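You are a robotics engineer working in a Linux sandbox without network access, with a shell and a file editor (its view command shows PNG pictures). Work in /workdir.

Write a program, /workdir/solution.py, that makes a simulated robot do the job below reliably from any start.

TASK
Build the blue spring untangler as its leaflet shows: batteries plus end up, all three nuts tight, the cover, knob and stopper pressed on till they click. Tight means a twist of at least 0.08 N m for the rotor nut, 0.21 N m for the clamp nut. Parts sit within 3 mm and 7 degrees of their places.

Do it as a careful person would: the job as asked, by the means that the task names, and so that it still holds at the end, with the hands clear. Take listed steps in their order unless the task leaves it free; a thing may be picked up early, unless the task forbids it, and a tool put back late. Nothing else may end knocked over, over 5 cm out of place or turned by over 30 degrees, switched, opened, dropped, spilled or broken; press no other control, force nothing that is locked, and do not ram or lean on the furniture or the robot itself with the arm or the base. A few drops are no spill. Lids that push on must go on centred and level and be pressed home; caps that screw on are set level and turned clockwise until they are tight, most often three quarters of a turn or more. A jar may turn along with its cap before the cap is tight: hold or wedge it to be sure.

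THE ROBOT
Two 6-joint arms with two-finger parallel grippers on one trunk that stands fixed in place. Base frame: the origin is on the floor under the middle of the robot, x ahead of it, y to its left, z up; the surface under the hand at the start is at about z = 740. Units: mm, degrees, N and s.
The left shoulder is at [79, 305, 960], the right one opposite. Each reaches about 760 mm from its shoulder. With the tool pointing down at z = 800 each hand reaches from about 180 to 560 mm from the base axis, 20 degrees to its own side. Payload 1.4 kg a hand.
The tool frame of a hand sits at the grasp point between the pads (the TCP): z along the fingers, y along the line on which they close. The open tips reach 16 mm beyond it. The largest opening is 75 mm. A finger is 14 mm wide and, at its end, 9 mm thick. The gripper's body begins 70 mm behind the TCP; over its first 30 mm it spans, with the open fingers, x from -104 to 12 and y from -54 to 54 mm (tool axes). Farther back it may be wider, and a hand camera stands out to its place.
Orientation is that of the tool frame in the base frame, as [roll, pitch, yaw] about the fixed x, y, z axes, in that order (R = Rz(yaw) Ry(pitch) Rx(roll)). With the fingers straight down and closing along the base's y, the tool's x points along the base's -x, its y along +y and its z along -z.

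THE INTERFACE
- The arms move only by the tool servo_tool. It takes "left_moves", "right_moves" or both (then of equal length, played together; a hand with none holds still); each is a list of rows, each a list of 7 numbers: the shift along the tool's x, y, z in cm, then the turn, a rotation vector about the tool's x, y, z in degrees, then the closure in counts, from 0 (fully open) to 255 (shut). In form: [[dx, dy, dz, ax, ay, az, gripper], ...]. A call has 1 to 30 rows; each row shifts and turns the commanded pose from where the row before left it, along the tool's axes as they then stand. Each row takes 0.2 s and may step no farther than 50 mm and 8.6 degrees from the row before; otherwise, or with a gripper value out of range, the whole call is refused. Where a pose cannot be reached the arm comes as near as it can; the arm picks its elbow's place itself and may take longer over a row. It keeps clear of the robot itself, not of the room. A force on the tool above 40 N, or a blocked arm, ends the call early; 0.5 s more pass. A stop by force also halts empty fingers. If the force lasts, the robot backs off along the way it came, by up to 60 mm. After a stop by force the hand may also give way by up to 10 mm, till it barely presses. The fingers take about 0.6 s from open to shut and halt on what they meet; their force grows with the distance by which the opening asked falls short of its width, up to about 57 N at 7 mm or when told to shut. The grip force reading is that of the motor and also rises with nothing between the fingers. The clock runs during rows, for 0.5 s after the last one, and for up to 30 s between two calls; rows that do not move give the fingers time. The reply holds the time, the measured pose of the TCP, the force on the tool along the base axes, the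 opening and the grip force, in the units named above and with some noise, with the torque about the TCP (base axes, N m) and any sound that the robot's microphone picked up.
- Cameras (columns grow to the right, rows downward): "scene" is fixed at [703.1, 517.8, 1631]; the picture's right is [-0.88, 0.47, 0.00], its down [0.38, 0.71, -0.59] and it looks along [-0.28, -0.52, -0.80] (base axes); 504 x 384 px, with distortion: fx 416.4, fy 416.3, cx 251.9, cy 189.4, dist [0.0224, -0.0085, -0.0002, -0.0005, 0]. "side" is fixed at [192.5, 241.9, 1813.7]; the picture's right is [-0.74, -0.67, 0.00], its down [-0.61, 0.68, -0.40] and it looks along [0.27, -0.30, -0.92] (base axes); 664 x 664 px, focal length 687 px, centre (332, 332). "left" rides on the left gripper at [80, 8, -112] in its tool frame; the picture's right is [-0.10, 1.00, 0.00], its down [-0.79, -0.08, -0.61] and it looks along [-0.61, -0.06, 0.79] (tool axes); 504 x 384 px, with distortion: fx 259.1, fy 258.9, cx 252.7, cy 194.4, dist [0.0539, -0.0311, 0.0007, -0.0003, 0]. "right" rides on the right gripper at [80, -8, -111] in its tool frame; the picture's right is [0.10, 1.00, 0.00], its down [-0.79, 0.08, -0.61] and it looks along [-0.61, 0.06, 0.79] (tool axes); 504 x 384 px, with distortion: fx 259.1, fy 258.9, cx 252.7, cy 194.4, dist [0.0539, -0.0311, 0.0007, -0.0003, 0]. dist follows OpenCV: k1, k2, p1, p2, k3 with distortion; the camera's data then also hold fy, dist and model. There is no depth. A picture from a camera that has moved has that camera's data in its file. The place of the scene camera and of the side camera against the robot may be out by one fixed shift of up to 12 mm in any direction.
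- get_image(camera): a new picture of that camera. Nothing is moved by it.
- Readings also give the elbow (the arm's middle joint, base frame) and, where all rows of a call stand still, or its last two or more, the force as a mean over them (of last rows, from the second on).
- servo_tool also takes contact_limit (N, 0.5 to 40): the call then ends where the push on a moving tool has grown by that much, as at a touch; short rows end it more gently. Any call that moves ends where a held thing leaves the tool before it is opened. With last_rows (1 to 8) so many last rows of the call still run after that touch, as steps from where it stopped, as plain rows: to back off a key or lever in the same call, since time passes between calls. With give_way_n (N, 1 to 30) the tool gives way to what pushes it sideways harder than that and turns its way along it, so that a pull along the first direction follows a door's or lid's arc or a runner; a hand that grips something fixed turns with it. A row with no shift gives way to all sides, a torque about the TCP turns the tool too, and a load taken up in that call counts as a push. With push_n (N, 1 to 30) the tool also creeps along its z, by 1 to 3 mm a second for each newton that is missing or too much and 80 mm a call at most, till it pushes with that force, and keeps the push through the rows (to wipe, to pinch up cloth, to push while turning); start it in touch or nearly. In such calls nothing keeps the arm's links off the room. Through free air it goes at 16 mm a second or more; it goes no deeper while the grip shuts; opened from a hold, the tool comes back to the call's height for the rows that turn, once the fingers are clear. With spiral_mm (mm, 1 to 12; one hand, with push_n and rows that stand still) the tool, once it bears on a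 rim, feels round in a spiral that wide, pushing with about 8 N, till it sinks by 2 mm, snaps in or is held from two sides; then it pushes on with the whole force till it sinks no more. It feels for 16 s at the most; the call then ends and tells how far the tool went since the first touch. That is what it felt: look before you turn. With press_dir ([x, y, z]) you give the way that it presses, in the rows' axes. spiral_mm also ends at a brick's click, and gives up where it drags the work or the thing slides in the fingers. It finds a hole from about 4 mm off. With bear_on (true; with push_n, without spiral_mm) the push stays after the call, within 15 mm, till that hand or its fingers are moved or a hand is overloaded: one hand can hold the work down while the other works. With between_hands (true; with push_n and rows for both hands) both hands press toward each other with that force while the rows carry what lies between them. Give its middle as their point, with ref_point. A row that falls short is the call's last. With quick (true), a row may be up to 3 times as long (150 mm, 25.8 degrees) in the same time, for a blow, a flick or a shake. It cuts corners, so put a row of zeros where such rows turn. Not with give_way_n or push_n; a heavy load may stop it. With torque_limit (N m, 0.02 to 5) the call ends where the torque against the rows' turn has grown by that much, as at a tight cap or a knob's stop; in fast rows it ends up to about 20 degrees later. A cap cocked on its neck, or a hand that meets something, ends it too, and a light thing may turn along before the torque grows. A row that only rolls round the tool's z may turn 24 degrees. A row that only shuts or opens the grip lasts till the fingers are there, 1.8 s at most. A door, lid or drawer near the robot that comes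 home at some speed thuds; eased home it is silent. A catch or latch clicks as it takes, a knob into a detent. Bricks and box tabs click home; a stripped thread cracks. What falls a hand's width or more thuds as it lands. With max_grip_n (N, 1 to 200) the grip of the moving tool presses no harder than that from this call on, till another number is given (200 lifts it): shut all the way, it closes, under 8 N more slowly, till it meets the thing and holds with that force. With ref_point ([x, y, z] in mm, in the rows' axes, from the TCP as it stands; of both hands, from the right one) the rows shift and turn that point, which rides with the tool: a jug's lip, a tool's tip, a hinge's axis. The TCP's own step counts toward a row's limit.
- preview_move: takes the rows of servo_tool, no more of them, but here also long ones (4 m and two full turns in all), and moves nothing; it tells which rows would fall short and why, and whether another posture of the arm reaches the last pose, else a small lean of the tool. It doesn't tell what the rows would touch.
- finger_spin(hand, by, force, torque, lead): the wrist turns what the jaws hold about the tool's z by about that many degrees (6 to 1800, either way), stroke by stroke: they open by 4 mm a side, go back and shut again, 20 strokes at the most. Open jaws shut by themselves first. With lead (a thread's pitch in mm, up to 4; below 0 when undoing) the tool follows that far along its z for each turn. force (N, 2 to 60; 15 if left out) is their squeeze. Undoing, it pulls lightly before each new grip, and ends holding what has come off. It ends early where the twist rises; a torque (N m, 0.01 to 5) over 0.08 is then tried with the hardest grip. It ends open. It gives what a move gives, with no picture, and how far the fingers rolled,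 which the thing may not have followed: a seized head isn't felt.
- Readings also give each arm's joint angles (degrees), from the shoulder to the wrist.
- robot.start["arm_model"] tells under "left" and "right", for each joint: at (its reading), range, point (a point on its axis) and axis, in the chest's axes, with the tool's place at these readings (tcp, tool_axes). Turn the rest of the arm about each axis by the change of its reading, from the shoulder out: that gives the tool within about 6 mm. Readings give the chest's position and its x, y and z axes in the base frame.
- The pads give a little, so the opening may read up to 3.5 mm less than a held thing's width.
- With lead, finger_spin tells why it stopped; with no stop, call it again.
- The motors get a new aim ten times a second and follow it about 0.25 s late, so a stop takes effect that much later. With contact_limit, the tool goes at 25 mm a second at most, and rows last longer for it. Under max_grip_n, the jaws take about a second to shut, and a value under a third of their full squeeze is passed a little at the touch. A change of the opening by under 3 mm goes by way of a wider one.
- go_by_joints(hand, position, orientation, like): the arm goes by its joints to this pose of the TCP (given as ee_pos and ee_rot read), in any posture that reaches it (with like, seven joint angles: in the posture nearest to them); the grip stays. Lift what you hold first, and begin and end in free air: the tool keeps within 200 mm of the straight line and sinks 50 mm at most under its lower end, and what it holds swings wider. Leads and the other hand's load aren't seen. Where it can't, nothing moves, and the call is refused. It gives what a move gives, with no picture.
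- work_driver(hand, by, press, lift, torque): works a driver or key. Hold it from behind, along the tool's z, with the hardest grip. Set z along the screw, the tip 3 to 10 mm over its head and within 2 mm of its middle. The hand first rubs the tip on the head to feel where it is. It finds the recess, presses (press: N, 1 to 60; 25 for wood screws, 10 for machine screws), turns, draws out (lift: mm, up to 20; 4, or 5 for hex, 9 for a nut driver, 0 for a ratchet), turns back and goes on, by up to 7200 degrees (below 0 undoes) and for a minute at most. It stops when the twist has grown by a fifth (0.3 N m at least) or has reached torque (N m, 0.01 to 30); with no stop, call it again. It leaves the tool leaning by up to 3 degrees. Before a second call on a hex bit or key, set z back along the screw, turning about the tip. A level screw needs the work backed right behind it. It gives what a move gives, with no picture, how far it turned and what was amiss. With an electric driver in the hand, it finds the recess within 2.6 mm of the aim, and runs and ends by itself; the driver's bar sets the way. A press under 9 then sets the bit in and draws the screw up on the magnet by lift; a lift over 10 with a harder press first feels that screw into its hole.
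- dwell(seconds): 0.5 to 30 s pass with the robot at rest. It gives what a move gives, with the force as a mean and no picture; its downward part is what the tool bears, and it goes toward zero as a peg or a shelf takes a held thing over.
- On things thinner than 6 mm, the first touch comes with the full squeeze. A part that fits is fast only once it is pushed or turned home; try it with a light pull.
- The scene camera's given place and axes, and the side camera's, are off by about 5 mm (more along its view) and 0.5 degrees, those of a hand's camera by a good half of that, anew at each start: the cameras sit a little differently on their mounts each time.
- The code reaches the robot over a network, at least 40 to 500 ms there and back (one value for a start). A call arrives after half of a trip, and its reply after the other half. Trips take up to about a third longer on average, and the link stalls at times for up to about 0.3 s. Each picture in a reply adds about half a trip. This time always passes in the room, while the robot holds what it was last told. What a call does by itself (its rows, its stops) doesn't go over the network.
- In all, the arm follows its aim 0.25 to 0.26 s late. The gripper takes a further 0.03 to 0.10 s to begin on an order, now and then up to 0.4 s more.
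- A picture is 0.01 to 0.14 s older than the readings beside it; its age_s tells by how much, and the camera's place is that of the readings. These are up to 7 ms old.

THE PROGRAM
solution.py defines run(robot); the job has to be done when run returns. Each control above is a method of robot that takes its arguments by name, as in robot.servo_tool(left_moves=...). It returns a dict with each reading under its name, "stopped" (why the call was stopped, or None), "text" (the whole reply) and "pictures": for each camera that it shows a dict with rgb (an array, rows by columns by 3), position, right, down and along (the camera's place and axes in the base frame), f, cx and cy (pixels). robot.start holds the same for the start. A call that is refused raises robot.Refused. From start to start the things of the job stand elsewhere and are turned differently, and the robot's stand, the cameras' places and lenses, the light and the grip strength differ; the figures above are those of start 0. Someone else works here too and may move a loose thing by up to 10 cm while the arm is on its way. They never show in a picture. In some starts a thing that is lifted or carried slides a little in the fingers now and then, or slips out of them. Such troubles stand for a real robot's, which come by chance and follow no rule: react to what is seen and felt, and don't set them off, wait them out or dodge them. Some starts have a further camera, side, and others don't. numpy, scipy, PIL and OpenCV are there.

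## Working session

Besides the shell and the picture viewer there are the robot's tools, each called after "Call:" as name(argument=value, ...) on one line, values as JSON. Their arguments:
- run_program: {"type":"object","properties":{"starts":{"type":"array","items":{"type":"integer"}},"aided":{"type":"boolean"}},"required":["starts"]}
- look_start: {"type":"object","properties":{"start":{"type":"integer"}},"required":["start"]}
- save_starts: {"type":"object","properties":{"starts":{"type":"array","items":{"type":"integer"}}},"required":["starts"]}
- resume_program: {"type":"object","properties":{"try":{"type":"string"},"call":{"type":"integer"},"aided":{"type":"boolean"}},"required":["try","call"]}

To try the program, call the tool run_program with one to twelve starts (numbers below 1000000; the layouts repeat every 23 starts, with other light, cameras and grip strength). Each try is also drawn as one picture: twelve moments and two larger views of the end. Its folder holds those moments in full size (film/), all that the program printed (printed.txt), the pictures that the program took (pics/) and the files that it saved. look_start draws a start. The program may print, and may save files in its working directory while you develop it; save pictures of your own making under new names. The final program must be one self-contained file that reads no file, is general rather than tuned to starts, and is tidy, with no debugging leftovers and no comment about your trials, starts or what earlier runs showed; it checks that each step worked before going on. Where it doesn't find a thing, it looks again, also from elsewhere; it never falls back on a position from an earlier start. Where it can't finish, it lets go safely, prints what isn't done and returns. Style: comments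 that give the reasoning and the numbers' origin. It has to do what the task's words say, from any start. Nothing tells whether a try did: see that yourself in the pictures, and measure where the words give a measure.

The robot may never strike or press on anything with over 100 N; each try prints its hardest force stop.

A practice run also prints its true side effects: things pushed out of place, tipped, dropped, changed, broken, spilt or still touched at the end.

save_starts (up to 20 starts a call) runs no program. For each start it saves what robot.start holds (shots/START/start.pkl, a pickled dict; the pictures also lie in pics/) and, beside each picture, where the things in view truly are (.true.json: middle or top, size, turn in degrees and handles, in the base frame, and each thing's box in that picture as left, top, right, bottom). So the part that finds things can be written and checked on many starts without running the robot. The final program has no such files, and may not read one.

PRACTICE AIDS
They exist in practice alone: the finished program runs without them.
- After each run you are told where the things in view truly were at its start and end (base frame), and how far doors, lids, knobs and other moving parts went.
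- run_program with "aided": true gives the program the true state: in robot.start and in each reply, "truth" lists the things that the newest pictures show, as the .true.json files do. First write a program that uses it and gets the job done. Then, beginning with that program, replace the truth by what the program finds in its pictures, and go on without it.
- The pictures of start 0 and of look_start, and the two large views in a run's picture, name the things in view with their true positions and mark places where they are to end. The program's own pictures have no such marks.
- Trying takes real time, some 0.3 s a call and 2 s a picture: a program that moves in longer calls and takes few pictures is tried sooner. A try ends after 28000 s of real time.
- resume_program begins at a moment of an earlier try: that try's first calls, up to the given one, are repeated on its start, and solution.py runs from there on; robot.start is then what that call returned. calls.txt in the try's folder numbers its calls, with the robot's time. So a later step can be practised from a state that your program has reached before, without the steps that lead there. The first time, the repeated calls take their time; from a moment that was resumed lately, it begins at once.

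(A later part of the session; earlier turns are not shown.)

```bash
cd /workdir && cat src/7_finding.py
```

```text
# ---------------------------------------------------------------- finding the parts

def ramp(x, none, full):
    return np.clip((x - none) / (full - none), 0, 1)


def colours(rgb, grey, table):
    """How well each pixel fits each of the kit's colours, from 0 to 1; the masks show grey fingers and the table.

    Logarithms of red and blue over green don't change with the light. Hues and least strengths are those
    measured on the parts; wood has hue -45 and strength 0.3. Where the table shines it is as grey as a part,
    so a grey part must also stand out from the table round it.
    """
    def split(picture):
        log = np.log(picture + np.float32(10))
        return log[..., ::2] - log[..., 1:2], log.mean(2)

    bare = np.where(table[..., None], rgb, np.median(rgb[table], 0).astype(np.uint8))[::4, ::4]
    tint, light = split(cv2.GaussianBlur(rgb.astype(np.float32), (0, 0), 0.7))
    usual_tint, usual_light = split(cv2.resize(cv2.medianBlur(bare.copy(), 37), rgb.shape[1::-1]))
    light, odd, tint = light - usual_light, norm(tint - usual_tint), tint - np.median(tint[grey], 0)
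    hue, strength = np.degrees(np.arctan2(tint[..., 1], tint[..., 0])), norm(tint)
    paint = {name: ramp(np.abs(wrap(hue - middle)), 1.6 * wide, wide) * ramp(strength, 0.6 * least, least)
             for name, middle, wide, least in (('red', -6, 17, 0.6), ('green', -142, 25, 0.4), ('yellow', -74, 13, 0.7),
                                               ('purple', 63, 25, 0.35), ('wood', -48, 25, 0.18))}
    steel = ramp(strength, 0.3, 0.2) * ramp(tint[..., 0] - tint[..., 1], 0.3, 0.15) * ramp(np.hypot(light / 0.35, odd / 0.17), 0.5, 1)
    return dict(paint, steel=steel, dark=steel * ramp(light, 0.3, 0), light=steel * ramp(light, -0.2, 0.2))


def headings(kind, rest, step):
    """The turns about the vertical that give a part in this rest another look."""
    if lean(rest) % 170 > 10:
        return range(0, 180 if kind is PEG else 360, step)
    return range(0, 360 // kind.fold, step) if kind.fold else [0]


class Finder(Workshop):
    """Finds parts by their colour and outline in one picture, and proves them by their edges in several.

    A part seen clearly scores over 0.7 and one in poor light over 0.55; shadows, sheen and parts taken for
    other parts mostly stay under 0.55. So a middling score counts only once no better has turned up.
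    """

    GRID = np.dstack(np.meshgrid(np.arange(*AREA[:2], 2.0), np.arange(*AREA[2:], 2.0), [15.0]))
    SURE, LIKELY, WORTH_A_LOOK = 0.66, 0.53, 0.42

    def grid(self):
        return move(self.room, self.GRID)

    def prepare(self, view):
        """Give a picture what the finder needs: the camera's place in the base's frame, and the colours."""
        view.place, to_camera = inv(self.belief.base()) @ view.T, inv(view.T)
        view.hidden = view.outline(union([arm.mesh() for arm in self.arms] + [SLAB]).at(to_camera), 4)
        grey = view.outline(fingers(view.arm.width).at(to_camera @ view.arm.tool().T)) > 0
        P = move(inv(view.place), self.grid())
        view.grid = view.pixel(P)
        view.near = (P[..., 2] > 50) & (norm(P) < 520) & view.free(view.grid.reshape(-1, 2)).reshape(P.shape[:2])
        table = np.zeros_like(view.hidden)
        table[tuple(view.grid[view.near].astype(int).T[::-1])] = 1
        table = cv2.dilate(table, np.ones((5, 5))) > view.outline(union([BASE, LEAFLET.at(self.leaflet)]).at(inv(view.place)))
        view.paint = colours(view.rgb, grey, table | (table.sum() < 100))
        return view

    def stage(self, views):
        """Note in each picture what is known to stand in it, and mark the pixels where that might pass for a part.

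        The base's blue and the tray pass for none (0), the plate only for light ones (1), the rest for any (2).
        """
        meshes = [BASE, FURNITURE.at(self.room), LEAFLET.at(self.leaflet)] + [part.kind.mesh.at(part.T) for part in self.parts]
        marks = [2 * (BASE.tone < 1), 2 * (FURNITURE.V[FURNITURE.F, 0].max(1) > TRAY[1]), 2]
        marks += [2 - (part.kind is PLATE) for part in self.parts]
        scenery, marks = union(meshes), np.concatenate([np.full(len(mesh.F), mark) for mesh, mark in zip(meshes, marks)])
        for view in views:
            seen = scenery.at(inv(view.place))
            view.scene, view.marks = Scene(seen), 2 * view.hidden + view.outline(seen, 2, marks)

    @staticmethod
    def unexplained(view, kind):
        """The paint of this kind's colour, where nothing that is known accounts for it."""
        return np.float32(np.where(view.marks > (kind.colour not in ('light', 'steel')), 0.15, view.paint[kind.colour]))

    def find_leaflet(self, views):
        """Its foot is where wood gives way to paper; it stands within 25 mm and 5 degrees of its usual place."""
        poses = np.array([LEAFLET_PLACE @ shift(x, 0, 0) @ Rz(yaw) for x in range(-26, 27, 2) for yaw in np.arange(-5, 5.1, 0.5)])
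        foot, score = np.arange(-180, 181, 8.0)[:, None] * [0, 1, 0, 0] + [0, 0, 0, 1], np.zeros(len(poses))
        for view in views:
            before, on = (view.pixel(np.einsum('nij,kj->nki', inv(view.place) @ poses, foot + offset)[..., :3])
                          for offset in ([-3, 0, 0, 0], [1.2, 0, 3, 0]))
            free = view.free(on.reshape(-1, 2)).reshape(len(poses), -1).all(0)
            score += ((sample(view.paint['wood'], before) * sample(view.paint['light'], on))[:, free]).sum(1)
        self.leaflet = poses[np.argmax(score)]

    def patches(self, view, kind):
        """Unexplained patches of the kind's colour and about its size: how promising each is, and its cell of the grid."""
        flat, size = sample(self.unexplained(view, kind), view.grid), (kind.radius + kind.height / 2) / 6
        blob = (cv2.GaussianBlur(flat, (0, 0), size) - cv2.GaussianBlur(flat, (0, 0), 2.2 * size)) * view.near
        peaks = np.argwhere((blob > 0.12) & (blob == cv2.dilate(blob, np.ones((int(3 * size) | 1,) * 2))))
        far = norm(self.GRID[tuple(peaks.T)] - move(inv(self.room), view.place[:3, 3]))
        return sorted(zip(blob[tuple(peaks.T)] - far / 1500, map(tuple, peaks)))[-4:]

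    @staticmethod
    def match(view, paint, kind, rest, pixel, floor):
        """How well the outline of a part that lies so fits the paint near this pixel, and its pose where it does best."""
        def lying(pixel):
            ray = view.rays(pixel)[0] @ view.place[:3, :3].T
            at = view.place[:3, 3] + ray * (floor + move(rest, kind.middle)[2] - view.place[2, 3]) / min(ray[2], -0.1)
            return shift(*at[:2], floor) @ rest

        mask = view.outline(kind.mesh.at(inv(view.place) @ lying(pixel)), values=2 - kind.painted(rest))
        u, v, w, h = cv2.boundingRect(mask)
        if min(w, h) < 3 or not (mask == 1).any():
            return 0, rest
        mask, reach = np.pad(mask[v:v + h, u:u + w], 3), 4 + max(w, h) // 3
        inside, ring = mask == 1, cv2.dilate(mask, np.ones((7, 7))) * (mask == 0) > 0
        window = cv2.getRectSubPix(paint, (w + 6 + 2 * reach, h + 6 + 2 * reach), (u + (w - 1) / 2, v + (h - 1) / 2))
        score = cv2.matchTemplate(window, np.float32(inside / inside.sum() - 0.8 * ring / ring.sum()), cv2.TM_CCORR)
        _, best, _, offset = cv2.minMaxLoc(score)
        return best, lying(pixel + offset - reach)

    @staticmethod
    def showing(view, part):
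        """The share of the part's painted faces that is in sight, and how much of that has the right colour."""
        kind, T = part.kind, inv(view.place) @ part.T
        P = move(T, kind.middle + (kind.points[::1 + len(kind.points) // 80] - kind.middle) * 0.85)
        if P[:, 2].min() < 30 or norm(P[0]) > 520:
            return 0, 0
        face, far = Scene(kind.mesh.at(T)).cast(P)
        painted = (face >= 0) & kind.painted(part.T)[face]
        clear = painted & view.free(view.pixel(P)) & (view.scene.cast(P)[1] > far - 0.01)
        return (clear.sum() / painted.sum(), sample(view.paint[kind.colour], view.pixel(P[clear])[None]).mean()) if clear.any() else (0, 0)

    def verify(self, kind, T, views, reach=0):
        """Move a part to where its edges fit all these views best; with reach (px), from farther off.

        Returns the evidence, which grows with the edges found and so tells like poses apart, the score, and the part.
        """
        belief, middle, seen = Belief('part', 'camera'), shift(*move(T, kind.middle)), []
        belief.reset('part', middle, spread((5, 5, 4 if len(views) > 1 else 1), (0.7, 0.7, 8)))

        def predict():
            return belief['camera'].inv() @ belief['part'] @ (inv(middle) @ T)

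        for view in views:
            belief.reset('camera', view.place, spread(1.5, 0.35))
            expected, doubt = predict().T, belief.doubt(predict())
            start = best_shift(view, kind.mesh, expected, reach, view.scene) if reach else None
            fit = Fit(view, kind.mesh, expected, doubt, view.scene, start, step=2.0)
            seen.append((fit.proof * min(self.showing(view, Part(kind, view.place @ fit.T))[1] + 0.4, 1), fit.count))
            if fit.share > 0.5:
                belief.learn(predict, fit, doubt)
        score, count = np.array(seen).T
        # standing is by far the likeliest way to lie
        return ((score - 0.45 - 0.06 * (lean(T) > 10) - 0.06 * (lean(T) > 150)) @ count, score @ count ** 0.5 / (np.sum(count ** 0.5) + 1),
                Part(kind, belief.value['part'] @ inv(middle) @ T))

    def prove(self, kind, view, cell, views):
        """The score and the pose of a part of this kind at this cell of a view, by it and the three nearest other views."""
        def best(trials, count):
            return sorted(trials, key=lambda trial: -trial[0])[:count]

        paint, P = self.unexplained(view, kind), move(inv(view.place) @ self.room, self.GRID[cell])
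        floor = max(move(view.place, P * min(view.scene.cast(P[None])[1][0], 2))[2], 0)
        matches = [max((self.match(view, paint, kind, Rz(yaw) @ rest, view.grid[cell], floor) for yaw in headings(kind, rest, 30)),
                       key=lambda match: match[0]) for rest in kind.rests if lean(rest) < 150 or kind in self.fallen]
        least = max(0.25, max(score for score, _ in matches) - 0.2)
        trials = [self.verify(kind, T, [view], 6) for score, T in matches if score > least and floor < HOUSING + 30]
        trials = [trial for trial in best(trials, 2) if trial[1] > 0.35]
        if not trials:
            return 0, None
        for _, _, part in list(trials):
            middle = shift(*part.middle())
            trials += [self.verify(kind, middle @ Rz(yaw) @ inv(middle) @ part.T, [view])
                       for yaw in headings(kind, part.T, 18 if lean(part.T) % 170 < 10 else 180)[1:]]
        part = best(trials, 1)[0][2]
        others = [other for other in sorted(views, key=lambda other: norm(other.place[:3, 3] - part.middle()))
                  if other is not view and self.showing(other, part)[0] > 0.7][:3]
        return best([self.verify(kind, part.T, [view] + others, 5) for _, _, part in best(trials, 4)], 1)[0][1:]

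    def ground(self, part):
        """Set the part down exactly on what is under it, if it rests nearly so; whether it could be there at all."""
        kind, P = part.kind, np.vstack([self.HULL, move(self.room, self.STORES)] + [other.points() for other in self.parts if other is not part])
        P = P[norm(P[:, :2] - part.middle()[:2]) < 70]
        rest = max(kind.rests, key=lambda rest: rest[2, :3] @ part.T[2, :3])
        turn = part.T[:3, :3] @ rest[:3, :3].T
        if lean(turn) < 4:
            level = shift(*part.middle()[:2], 0) @ Rz(bearing(turn[:, 0])) @ rest
            low, under = part.points()[:, 2].min(), cKDTree(part.points()[:, :2]).query(P[:, :2])[0] < 1.5
            floors = np.r_[0, P[under & (P[:, 2] < low + 5), 2]]
            part.T = up(floors.max()) @ level if floors.max() > low - 6 else part.T
        inner = move(part.T, kind.middle + (kind.points - kind.middle) * 0.7)
        apart = all(norm(other.middle() - part.middle()) > min(kind.radius, 12) for other in self.parts if other is not part)
        return apart and (not len(P) or np.mean(cKDTree(P).query(inner)[0] < 2) < 0.15)

    def find(self, fresh, views):
        """Add the missing parts that the fresh views show; returns the doubtful ones.

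        The plate comes first, since others may stand on it, and then the most promising.
        """
        self.stage(views)
        patches = [(*patch, kind, view) for view in fresh for kind in self.missing() for patch in self.patches(view, kind)]
        doubtful = []
        for _, cell, kind, view in sorted(patches, key=lambda patch: -patch[0] - (patch[2] is PLATE)):
            if kind in self.missing() and view.marks[tuple(view.grid[cell].astype(int)[::-1])] < 2:
                score, part = self.prove(kind, view, cell, views)
                if score > self.SURE and self.ground(part):
                    self.parts.append(part)
                    self.stage(views)
                elif score > self.WORTH_A_LOOK:
                    doubtful.append((score, part))
        for part in self.parts:
            if not part.fitted:
                self.ground(part)
        return doubtful

    def visit(self, points, elevations, distances, views):
        """A picture of these points (base's frame), from a side that the views don't show, by the arm better placed."""
        points, best = move(self.belief.base(), points), (np.inf, None, None)
        sights = [points.mean(0) - view.T[:3, 3] for view in views]
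        for arm in sorted(self.arms, key=lambda arm: norm(points.mean(0) - shoulder(arm.side))):
            cost, q = self.vantage(arm, points, elevations, distances, [x for x in sights if norm(x) < 380], worst=best[0])
            best = best if q is None else (cost, q, arm)
        _, q, arm = best
        if arm is None:
            raise Setback('there is no place to look from')
        arm.opening = 75
        self.travel(arm, q)
        view = arm.view()
        self.see_base(view)
        return self.prepare(view)

    def accept(self, doubtful, least):
        for score, part in sorted(doubtful, key=lambda trial: -trial[0]):
            if score > least and part.kind in self.missing() and self.ground(part):
                self.parts.append(part)

    def search(self, views, near=None):
        """Look about until no part is missing: closely at doubtful things, else where one is likeliest to be yet.

        That is where little has been seen, and near the place where one went missing.
        """
        cells, fresh, doubtful, looked = self.grid()[2::5, 2::5].reshape(-1, 3), views, [], []
        hope = 1.0 * (cKDTree(move(inv(self.belief.base()), self.obstacles(parts=[]))).query(cells)[0] > 14) * (cells[:, 0] < 205)
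        hope[(cells[:, 0] > self.leaflet[0, 3]) & (np.abs(cells[:, 1] - self.leaflet[1, 3]) < 200)] = 0
        if near is not None:
            hope = 0.02 * hope + np.exp(-(norm(cells[:, :2] - near[:2]) / 90) ** 2)
        for turn in range(36):
            doubtful += self.find(fresh, views)
            self.accept(doubtful, max(self.SURE - 0.013 * turn, self.LIKELY))
            if not self.missing():
                return
            for view in fresh:
                P = move(inv(view.place), cells)
                seen = view.near[2::5, 2::5].ravel().copy()
                seen[seen] = view.scene.cast(P[seen])[1] > 0.98
                hope *= 1 - 0.85 * seen * ramp(norm(P), 520, 330)
            score, part = max(((score, part) for score, part in doubtful if part.kind in self.missing() and self.ground(part)
                               and sum(norm(part.middle() - point) < 20 for point in looked) < 2),
                              key=lambda trial: trial[0], default=(0, None))
            if part and (score > self.LIKELY or turn % 3 == 2):
                points, distances = part.points()[::12], (180, 230, 290)
            else:
                heap = cv2.GaussianBlur(hope.reshape(self.GRID[2::5, 2::5].shape[:2]), (0, 0), 4, borderType=cv2.BORDER_CONSTANT)
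                close = norm(cells - cells[np.argmax(heap)]) < 75
                points = cells[close][np.argsort(-hope[close])[:60:2]]
                distances, hope = (250, 310, 370), hope * np.where(close, 0.6, 1)
            looked.append(points.mean(0))
            try:
                fresh = [self.visit(points, (60, 45, 75), distances, views)]
            except Setback:
                fresh = []
            views = views + fresh
        raise Hopeless('not to be found: ' + ', '.join(kind.name for kind in self.missing()))

    def inspect(self, part):
        """Find a loose part anew in close pictures from two sides, and any that these show to have left their places."""
        views = []
        for elevations in ((55, 40), (35, 50)):
            views.append(self.visit(part.points()[::12], elevations, (170, 220, 280, 340), views))
        self.stage(views)
        for other in list(self.parts):
            colour = [share for sight, share in (self.showing(view, other) for view in views) if sight > 0.8]
            if other is part or not other.fitted and colour and max(colour) < 0.15:
                self.parts.remove(other)
        self.stage(views)
        again = self.verify(part.kind, part.T, views, 6)[1:]
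        self.accept([trial for trial in self.find(views, views) + [again] if norm(trial[1].middle() - part.middle()) < 12],
                    self.LIKELY)
        if self.missing():
            self.search(views, part.middle())
        return min((other for other in self.parts if other.kind is part.kind and not other.fitted),
                   key=lambda other: norm(other.middle() - part.middle()))

    def survey(self):
        self.find_base()
        views = [view for arm in self.arms for view in self.calibrate(arm, self.prepare)]
        self.find_leaflet(views)
        self.search(views)
        self.surveyed = True
```

```bash
cd /workdir && cat src/8_job.py
```

```text
# ---------------------------------------------------------------- nuts

class Wrench:
    """A hand at work on a nut: it grips, swings round the nut's axis, opens and swings back.

    So far out, the arm can't hold the hand upright, so the wrist alone can't do it. height is the nut's over its seat.
    """

    def __init__(self, shop, step):
        self.shop, self.step, self.height = shop, step, step.part.T[2, 3] - step.seat[2, 3]
        self.arm, self.G, self.opening, self.turns = shop.swing(step)
        shop.park(shop.other(self.arm))
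        self.arm.opening, self.arm.sag = self.opening, np.zeros(6)
        shop.come_over(self.arm, self.tool(self.turns[0]))
        self.measure()
        self.measure()

    def tool(self, turns):
        return self.shop.world(up(self.height) @ self.step.seat) @ Rz(turns) @ self.G

    def way(self, turns, push=0.0):
        arm, axis = self.arm, self.shop.world(self.step.seat)[:3, 3]
        return np.array([q + arm.sag + push * arm.straining(q, axis) for q in arm.joints(self.tool(turns))])

    def measure(self):
        """See how high the nut is on its thread and whether the base has moved, and make ready for a stroke."""
        shop, arm, part = self.shop, self.arm, self.step.part
        part.T = up(self.height) @ self.step.seat
        shop.attend(part, (0.4, 0.4, 1.5), 0.5)
        shop.belief.blur('base', spread((0.7, 0.7, 0), (0, 0, 0.7)))
        if not shop.look(arm) and shop.in_sight:
            shop.failed.append(self.tool(self.turns[0]))
            raise Setback(f'the {part.kind.name} is not to be made out on its thread')
        self.height = part.T[2, 3] - self.step.seat[2, 3]
        if arm.miss(arm.joints(self.tool(self.turns[0])), 0.9) > 1.8:
            arm.glide(self.tool(self.turns[0]), 1.5, upright=0.9)

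    def grip(self, squeeze, then=()):
        self.arm.grip(0, squeeze, then)
        if abs(self.arm.width + 1 - self.step.kind.widths[0]) > 3.5:
            raise Setback(f'the fingers did not close right on the {self.step.kind.name}')

    def swing_back(self, turns):
        way = self.way(turns[::-1])
        self.arm.grip(self.opening, then=self.arm.shaken([*way, *[way[-1]] * 3], [1.4] * len(way) + [1.3, 1.1, 0]))

    def run_down(self, goal):
        """Down to this height, or till it stops: with 10 N the pads slip at less than the twist that is tight."""
        step, sinks, start = self.step, self.step.pitch * np.ptp(self.turns) / 360, self.height
        while self.height > goal + 0.25:
            before, strokes = self.height, math.ceil(min(self.height - goal, 1.2) / sinks)
            for _ in range(strokes):
                way = self.way(self.turns, 1.5)
                self.grip(10, way[1:] + 0.8 * np.abs(Arm.STICK) * np.tanh(10 * np.diff(way, axis=0)))
                self.height = max(self.height - sinks, 0)
                self.swing_back(self.turns)
            self.measure()
            if before - self.height < 0.35 * strokes * sinks:
                break
        if self.height > 2.5:
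            if start - self.height < 0.5 and self.height > 5:
                step.part.fitted, step.part = False, None
            raise Setback(f'the {step.kind.name} does not run down')
        step.down = True

    def tighten(self):
        """Turn in small steps with the hardest grip, reading the twist at each, with the friction shaken out.

        A push of 8 N keeps the base from turning along; the strokes are short in case it does.
        """
        arm, turns = self.arm, self.turns[0] - np.arange(0, 30.1, 2)
        for _ in range(12):
            twists = []
            self.grip(200)
            for q in self.way(turns, 8):
                arm.send(arm.shaken([q] * 5, (1.5, 1.4, 1.2, 1.05, 0)))
                twists.append(arm.reply[arm.hand + '_ft_torque'][2])
                if self.enough(twists):
                    self.step.tight = True
                    break
            arm.send([arm.q])
            self.swing_back(turns[:len(twists)])
            self.measure()
            if self.step.tight:
                return
        raise Setback(f'the {self.step.kind.name} does not get tight')

    def enough(self, twists):
        """A free nut reads 0.03 N m, and one reading scatters by 0.04; the mean of the last few must prove the twist."""
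        return any(np.mean(twists[-n:]) - 0.03 - 0.14 / math.sqrt(n) > 1.15 * self.step.torque for n in range(2, len(twists) + 1))


# ---------------------------------------------------------------- the job

class Job(Finder):
    """The handling of the parts. missed is where a part was last known before it went missing."""

    def __init__(self, robot):
        super().__init__(robot)
        self.held_width, self.missed, self.upset = 0, None, False

    def lose(self, why):
        self.parts.remove(self.focus)
        self.fallen += [self.focus.kind] * bool(self.holder)
        for step in self.steps:
            step.part = None if step.part is self.focus else step.part
        self.missed, self.focus, self.holder = self.focus.middle(), None, None
        return Setback(why)

    def take(self, part, carry):
        arm = carry.arm
        part.T = inv(self.belief.base()) @ carry.start
        self.attend(part, (2.5, 2.5, 0.6), np.array([0.5, 0.5, 2]))

        def goal():
            return self.anchor().T @ carry.reach

        arm.opening, arm.sag = carry.opening, np.zeros(6)
        self.come_over(arm, goal())
        for height in (18, 0, 0):
            if not self.look(arm) and self.in_sight:
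                self.failed.append(goal())
                raise self.lose(f'the {part.kind.name} is not where it was')
            if arm.miss(arm.joints(up(height) @ goal()), 0.9) > 1.9:
                arm.glide(up(height) @ goal(), 2.5 if height else 1.4, upright=0.4 if height else 0.9)
        arm.grip(0, 30)
        if not -4.5 < arm.width - carry.width < 2.5:
            self.failed.append(goal())
            arm.grip(carry.opening)
            raise Setback(f'the fingers did not close right on the {part.kind.name}')
        # the pads centre and square the part; along them it stays as it was, and a round one may roll between them
        off = untwist(inv(arm.tool().T) @ goal()) * [1, 0, 1, 0, 1, 0]
        self.holder, self.offset, self.held_width = arm, inv(carry.G), arm.width
        self.belief.reset('part', twist(off), spread((1.5, 0.4, 1.5), (1, 2, 1)))
        if part.kind.fold and len(part.kind.widths) > 6:
            self.belief.blur('part', adjoint(self.offset) @ spread(0, (0, 0, 4)) @ adjoint(self.offset).T)
        arm.glide(up(RISE) @ arm.tool().T, 5)
        self.look(arm)

    def bringing(self, T):
        """The tool pose that puts the held part at T in the base's frame."""
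        return self.world(T) @ inv(self.anchor().T) @ self.holder.tool().T

    def carry_over(self, T, height):
        height = self.come_over(self.holder, self.bringing(T), height)
        self.belief.blur('part', spread((1, 0.1, 1), (0.2, 1.5, 0.2)))
        return height

    def watch(self, T, heights):
        """Send the other arm to where it sees the held part at the first of these heights over T, and is clear at all."""
        arm, watcher = self.holder, self.other(self.holder)
        low = self.focus.kind.points[self.focus.kind.points[:, 2] < 20][::5]
        points = move(self.world(up(heights[0]) @ T), low)
        postures = [arm.joints(up(z) @ self.bringing(T)) for z in heights] + [arm.q]
        postures = [q for q in postures if np.isfinite(q).all()]
        ray = points.mean(0) - arm.camera(postures[0]).T[:3, 3]
        q = self.vantage(watcher, points, (25, 15, 38), (260, 310, 360, 420), [ray * [1, 1, 0]], postures)[1]
        if q is not None:
            watcher.opening = 75
            self.travel(watcher, q)

    def look_twice(self, last):
        """Pictures from both hands; whether either shows the part in focus."""
        seen, base_seen = self.look(self.other(last)), self.base_seen
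        seen = self.look(last) or seen
        if not (base_seen or self.base_seen):
            raise Setback('the base is not where it was')
        return seen

    def align(self, T, within):
        """Bring the held part to T by what both cameras show."""
        arm, kind = self.holder, self.focus.kind
        for attempt in range(4):
            if not self.look_twice(arm):
                raise Setback(f'the {kind.name} is not to be made out in the hand')
            error = untwist(inv(T) @ self.placed())
            tilt, rim = math.degrees(norm(error[3:5])), abs(error[5]) * kind.radius * (kind.fold in (1, 2))
            if max(norm(error[:2]), abs(error[2]) / 3, tilt, rim * 2) < within * (1 + attempt / 4):
                return
            arm.glide(self.bringing(T), within)

    def height(self, seat):
        return self.placed()[2, 3] - seat[2, 3]

    def bear(self, T, forces, radii=0.0):
        self.holder.bear(self.bringing(T), self.world(T)[:3, 3], forces, radii, 1.5 * (self.focus.kind.fold > 0))

    def insert(self, step, seat):
        """Down into the seat; for a part that clicks or screws, only as far as it goes by itself."""
        arm = self.holder
        under = self.obstacles(self.focus)
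        under = under[norm(under[:, :2] - self.world(seat)[:2, 3]) < step.kind.radius - 2]
        clear = under[:, 2].max() - self.world(seat)[2, 3] + 8
        hover, catch = step.depth + 6, up(step.depth - 1) @ seat
        beside = shift(step.beside, 0, 0) @ seat
        top = self.carry_over(beside, max(RISE, clear))
        self.watch(seat, (hover, 0))
        self.align(up(top) @ beside, 3)
        if clear > hover + 5:
            arm.glide(self.bringing(up(clear) @ beside), 1.5)
            self.align(up(clear) @ beside, 1.8)
        if step.beside:
            arm.glide(self.bringing(up(hover) @ beside), 1.5, 6)
        caught, arm.heard = step.depth - min(3, 0.55 * step.depth), ''
        for attempt in range(4):
            arm.glide(self.bringing(up(hover) @ seat), 1.5, 6)
            self.align(up(hover) @ seat, 1.5)
            self.bear(catch, np.r_[np.linspace(0, 2.2, 10), [2.2] * 4], 1.5 * np.sin(np.linspace(0, math.pi, 14)))
            if self.height(seat) > caught:
                self.bear(catch, np.interp(range(54), [0, 30, 48], [0.8, 1.2, 2.5]), np.interp(range(54), [0, 30, 50], [1, 5, 0]))
            self.belief.blur('base', spread((0.5, 0.5, 0), (0, 0, 0.2)))
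            if self.height(seat) < caught or step.torque and attempt:
                if step.torque:
                    return self.bear(up(self.height(seat)) @ seat, [2, 3, 4, 4, 4, 4])
                self.bear(seat, [0.5, 1, 1.5, 2, 2, 2])
                if self.height(seat) > 1.5 and not step.click:
                    self.bear(seat, [4] * 18, 3 * np.sin(np.linspace(0, math.pi, 18)))
                if self.height(seat) < 1.5 or step.click:
                    return
        self.failed.append(self.bringing(seat))
        raise Setback(f'the {step.kind.name} does not go in')

    def press(self, seat):
        """Harder and harder, until the click."""
        arm = self.holder
        for force in (4, 7, 10, 14, 18, 22):
            if arm.heard:
                return
            self.bear(seat, [force - 2, force - 1, force, force, force])
        if not arm.heard:
            raise Setback(f'the {self.focus.kind.name} does not click')

    def let_go(self, opening):
        arm = self.holder
        arm.sag = np.zeros(6)
        arm.send([arm.q])
        self.placed()
        self.attend(self.focus, (1.2, 1.2, 2), np.array([2, 2, 3]))
        arm.grip(opening)
        self.withdraw(arm)

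    def set_down(self, T, opening):
        arm = self.holder
        self.carry_over(T, RISE)
        self.look(arm)
        arm.glide(up(6) @ self.bringing(T), 2)
        self.bear(T, [0.5, 1, 1, 1])
        self.let_go(opening)
        self.focus = None

    def put_away(self):
        """Set the held part down on a free spot, with the grip as it is."""
        arm, part = self.holder, self.focus
        try:
            self.withdraw(arm)
        except Setback:
            if any(step.has(part) for step in self.steps):
                return self.let_go(self.held_width + 8)  # it is stuck fast, and would drag the base along
            raise
        self.look(arm)
        G, obstacles = inv(self.anchor().T) @ arm.tool().T, self.obstacles(part)
        rest = max(part.kind.rests, key=lambda rest: rest[2, :3] @ self.placed()[2, :3])
        poses = [self.world(spot) @ Rz(yaw) @ rest
                 for spot in self.spots(part, obstacles) + self.pedestal(part) for yaw in range(0, 360, 15)]
        site = Site(arm, part.kind, poses, G[None], np.array([self.held_width + 1]), obstacles)
        while np.isnan(site.opening[np.argmin(site.cost)]):
            site.check(np.argmin(site.cost))
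        k = np.argmin(site.cost)
        if np.isinf(site.cost[k]):
            raise Setback(f'no place to put the {part.kind.name}')
        self.set_down(inv(self.belief.base()) @ poses[k], site.opening[k])

    def find_in_seat(self, part, arm):
        """Make out a part that was let go in its seat: from where the hands are, else from two other sides."""
        if arm and self.look_twice(arm):
            return
        self.attend(part, (1.5, 1.5, 3), np.array([3, 3, 4]))
        views, seen = [], False
        for elevations in ((50, 35), (30, 45)):
            views.append(self.visit(part.points()[::12], elevations, (170, 220, 280, 340), views))
            seen = self.see_focus(views[-1]).good or seen
        if not seen:
            raise self.lose(f'the {part.kind.name} is not to be seen in its place')

    def confirm(self, step, arm=None):
        """See that a part let go in its seat sits right; if not, it counts as a loose part again."""
        part, seat, fold = step.part, self.seat(step), step.kind.fold
        self.find_in_seat(part, arm)
        x, y, z = (part.T - seat)[:3, 3]
        turned = abs(wrap(bearing(part.T[:, 0]) - bearing(seat[:, 0]), 360 / fold)) if fold else 0
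        if math.hypot(x, y) > 4 or abs(z) > (step.depth if step.pitch else 2.5) or lean(part.T) > 5.5 or turned > 6:
            step.part = None
            raise Setback(f'the {part.kind.name} does not sit right')
        part.T = shift(*part.T[:2, 3], seat[2, 3] + z * bool(step.pitch)) @ Rz(bearing(part.T[:, 0]))
        part.fitted, self.focus = True, None

    def screw(self, step):
        """Run a nut down, and tighten it once all of its kind are on: a clamp nut alone would tip the plate."""
        wrench = Wrench(self, step)
        alone = any(other.kind is step.kind and not other.part for other in self.steps)
        wrench.run_down(1.0 if alone else -0.6)
        if not alone:
            wrench.tighten()
        self.withdraw(wrench.arm)
        self.focus = None

    def shift_aside(self, part, carry):
        if carry is None:
            raise Setback(f'no grip on the {part.kind.name}')
        end = inv(self.belief.base()) @ carry.end
        self.take(part, carry)
        self.set_down(end, carry.release)

    def advance(self, step):
        """The next thing to do for this step: a carry, a look at the seat, or the turning of a nut."""
        if step.part:
            return self.screw(step) if step.part.fitted else self.confirm(step)
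        part = min((part for part in self.parts if part.kind is step.kind and not part.fitted),
                   key=lambda part: lean(part.T) // 30 - 9 * step.has(part))
        part = part if step.has(part) else self.inspect(part)
        other, carry, final = self.plan(part, step)
        if not final:
            return self.shift_aside(other, carry)
        seat = inv(self.belief.base()) @ carry.end
        self.take(part, carry)
        self.insert(step, seat)
        if step.click:
            self.press(seat)
        step.part = part
        self.let_go(carry.release)
        self.confirm(step, carry.arm)

    def clear_hands(self):
        for arm in sorted(self.arms, key=lambda arm: arm is self.holder):
            arm.take_aim()
            if arm is self.holder and arm.width < self.held_width - 3:
                print(self.lose(f'the {self.focus.kind.name} has slipped from the fingers'))
            if arm is self.holder:
                self.put_away()
            if arm.opening < arm.width - 2:
                arm.grip(arm.width + 6)
            self.park(arm)
        self.focus = None

    def recover(self):
        """With the hands empty and clear, see where the base and any missing part have got to."""
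        self.clear_hands()
        before, T = self.belief.base(), self.spot_base(self.robot.get_image(camera='scene')['pictures']['scene'])
        if T is not None and norm(untwist(inv(before) @ T) * [1, 1, 1, 0, 0, 300]) > 25:
            self.belief.reset('base', T, spread((15, 15, 0), (0, 0, 2)))
            self.rebase(before)
            self.visit(BASE.points(40), (55,), (400,), [])
        if self.missing():
            self.search([], self.missed)

    def persist(self, task, done, tries):
        """Repeat a task until it is done, clearing up after each setback."""
        for _ in range(tries):
            try:
                if self.upset:
                    self.recover()
                    self.upset = False
                if done():
                    return True
                task()
            except Setback as setback:
                print(setback)
                self.upset = True
        return done()

    def make_room(self):
        part = self.inspect(self.hemmed_in())
        self.shift_aside(part, self.aside(part, self.obstacles(part)))

    def do(self, step):
        if not self.persist(lambda: self.advance(step), step.done, 12):
            raise Hopeless(f'the {step.kind.name} would not go in')
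        like = [other for other in self.steps if other.kind is step.kind]
        for nut in like if step is like[-1] else ():
            if not self.persist(lambda: self.screw(nut), lambda: nut.tight, 4):
                raise Hopeless(f'the {step.kind.name} would not get tight')

    def build(self):
        self.survey()
        self.persist(self.make_room, lambda: not self.hemmed_in(), 4)
        for step in self.steps:
            self.do(step)
```

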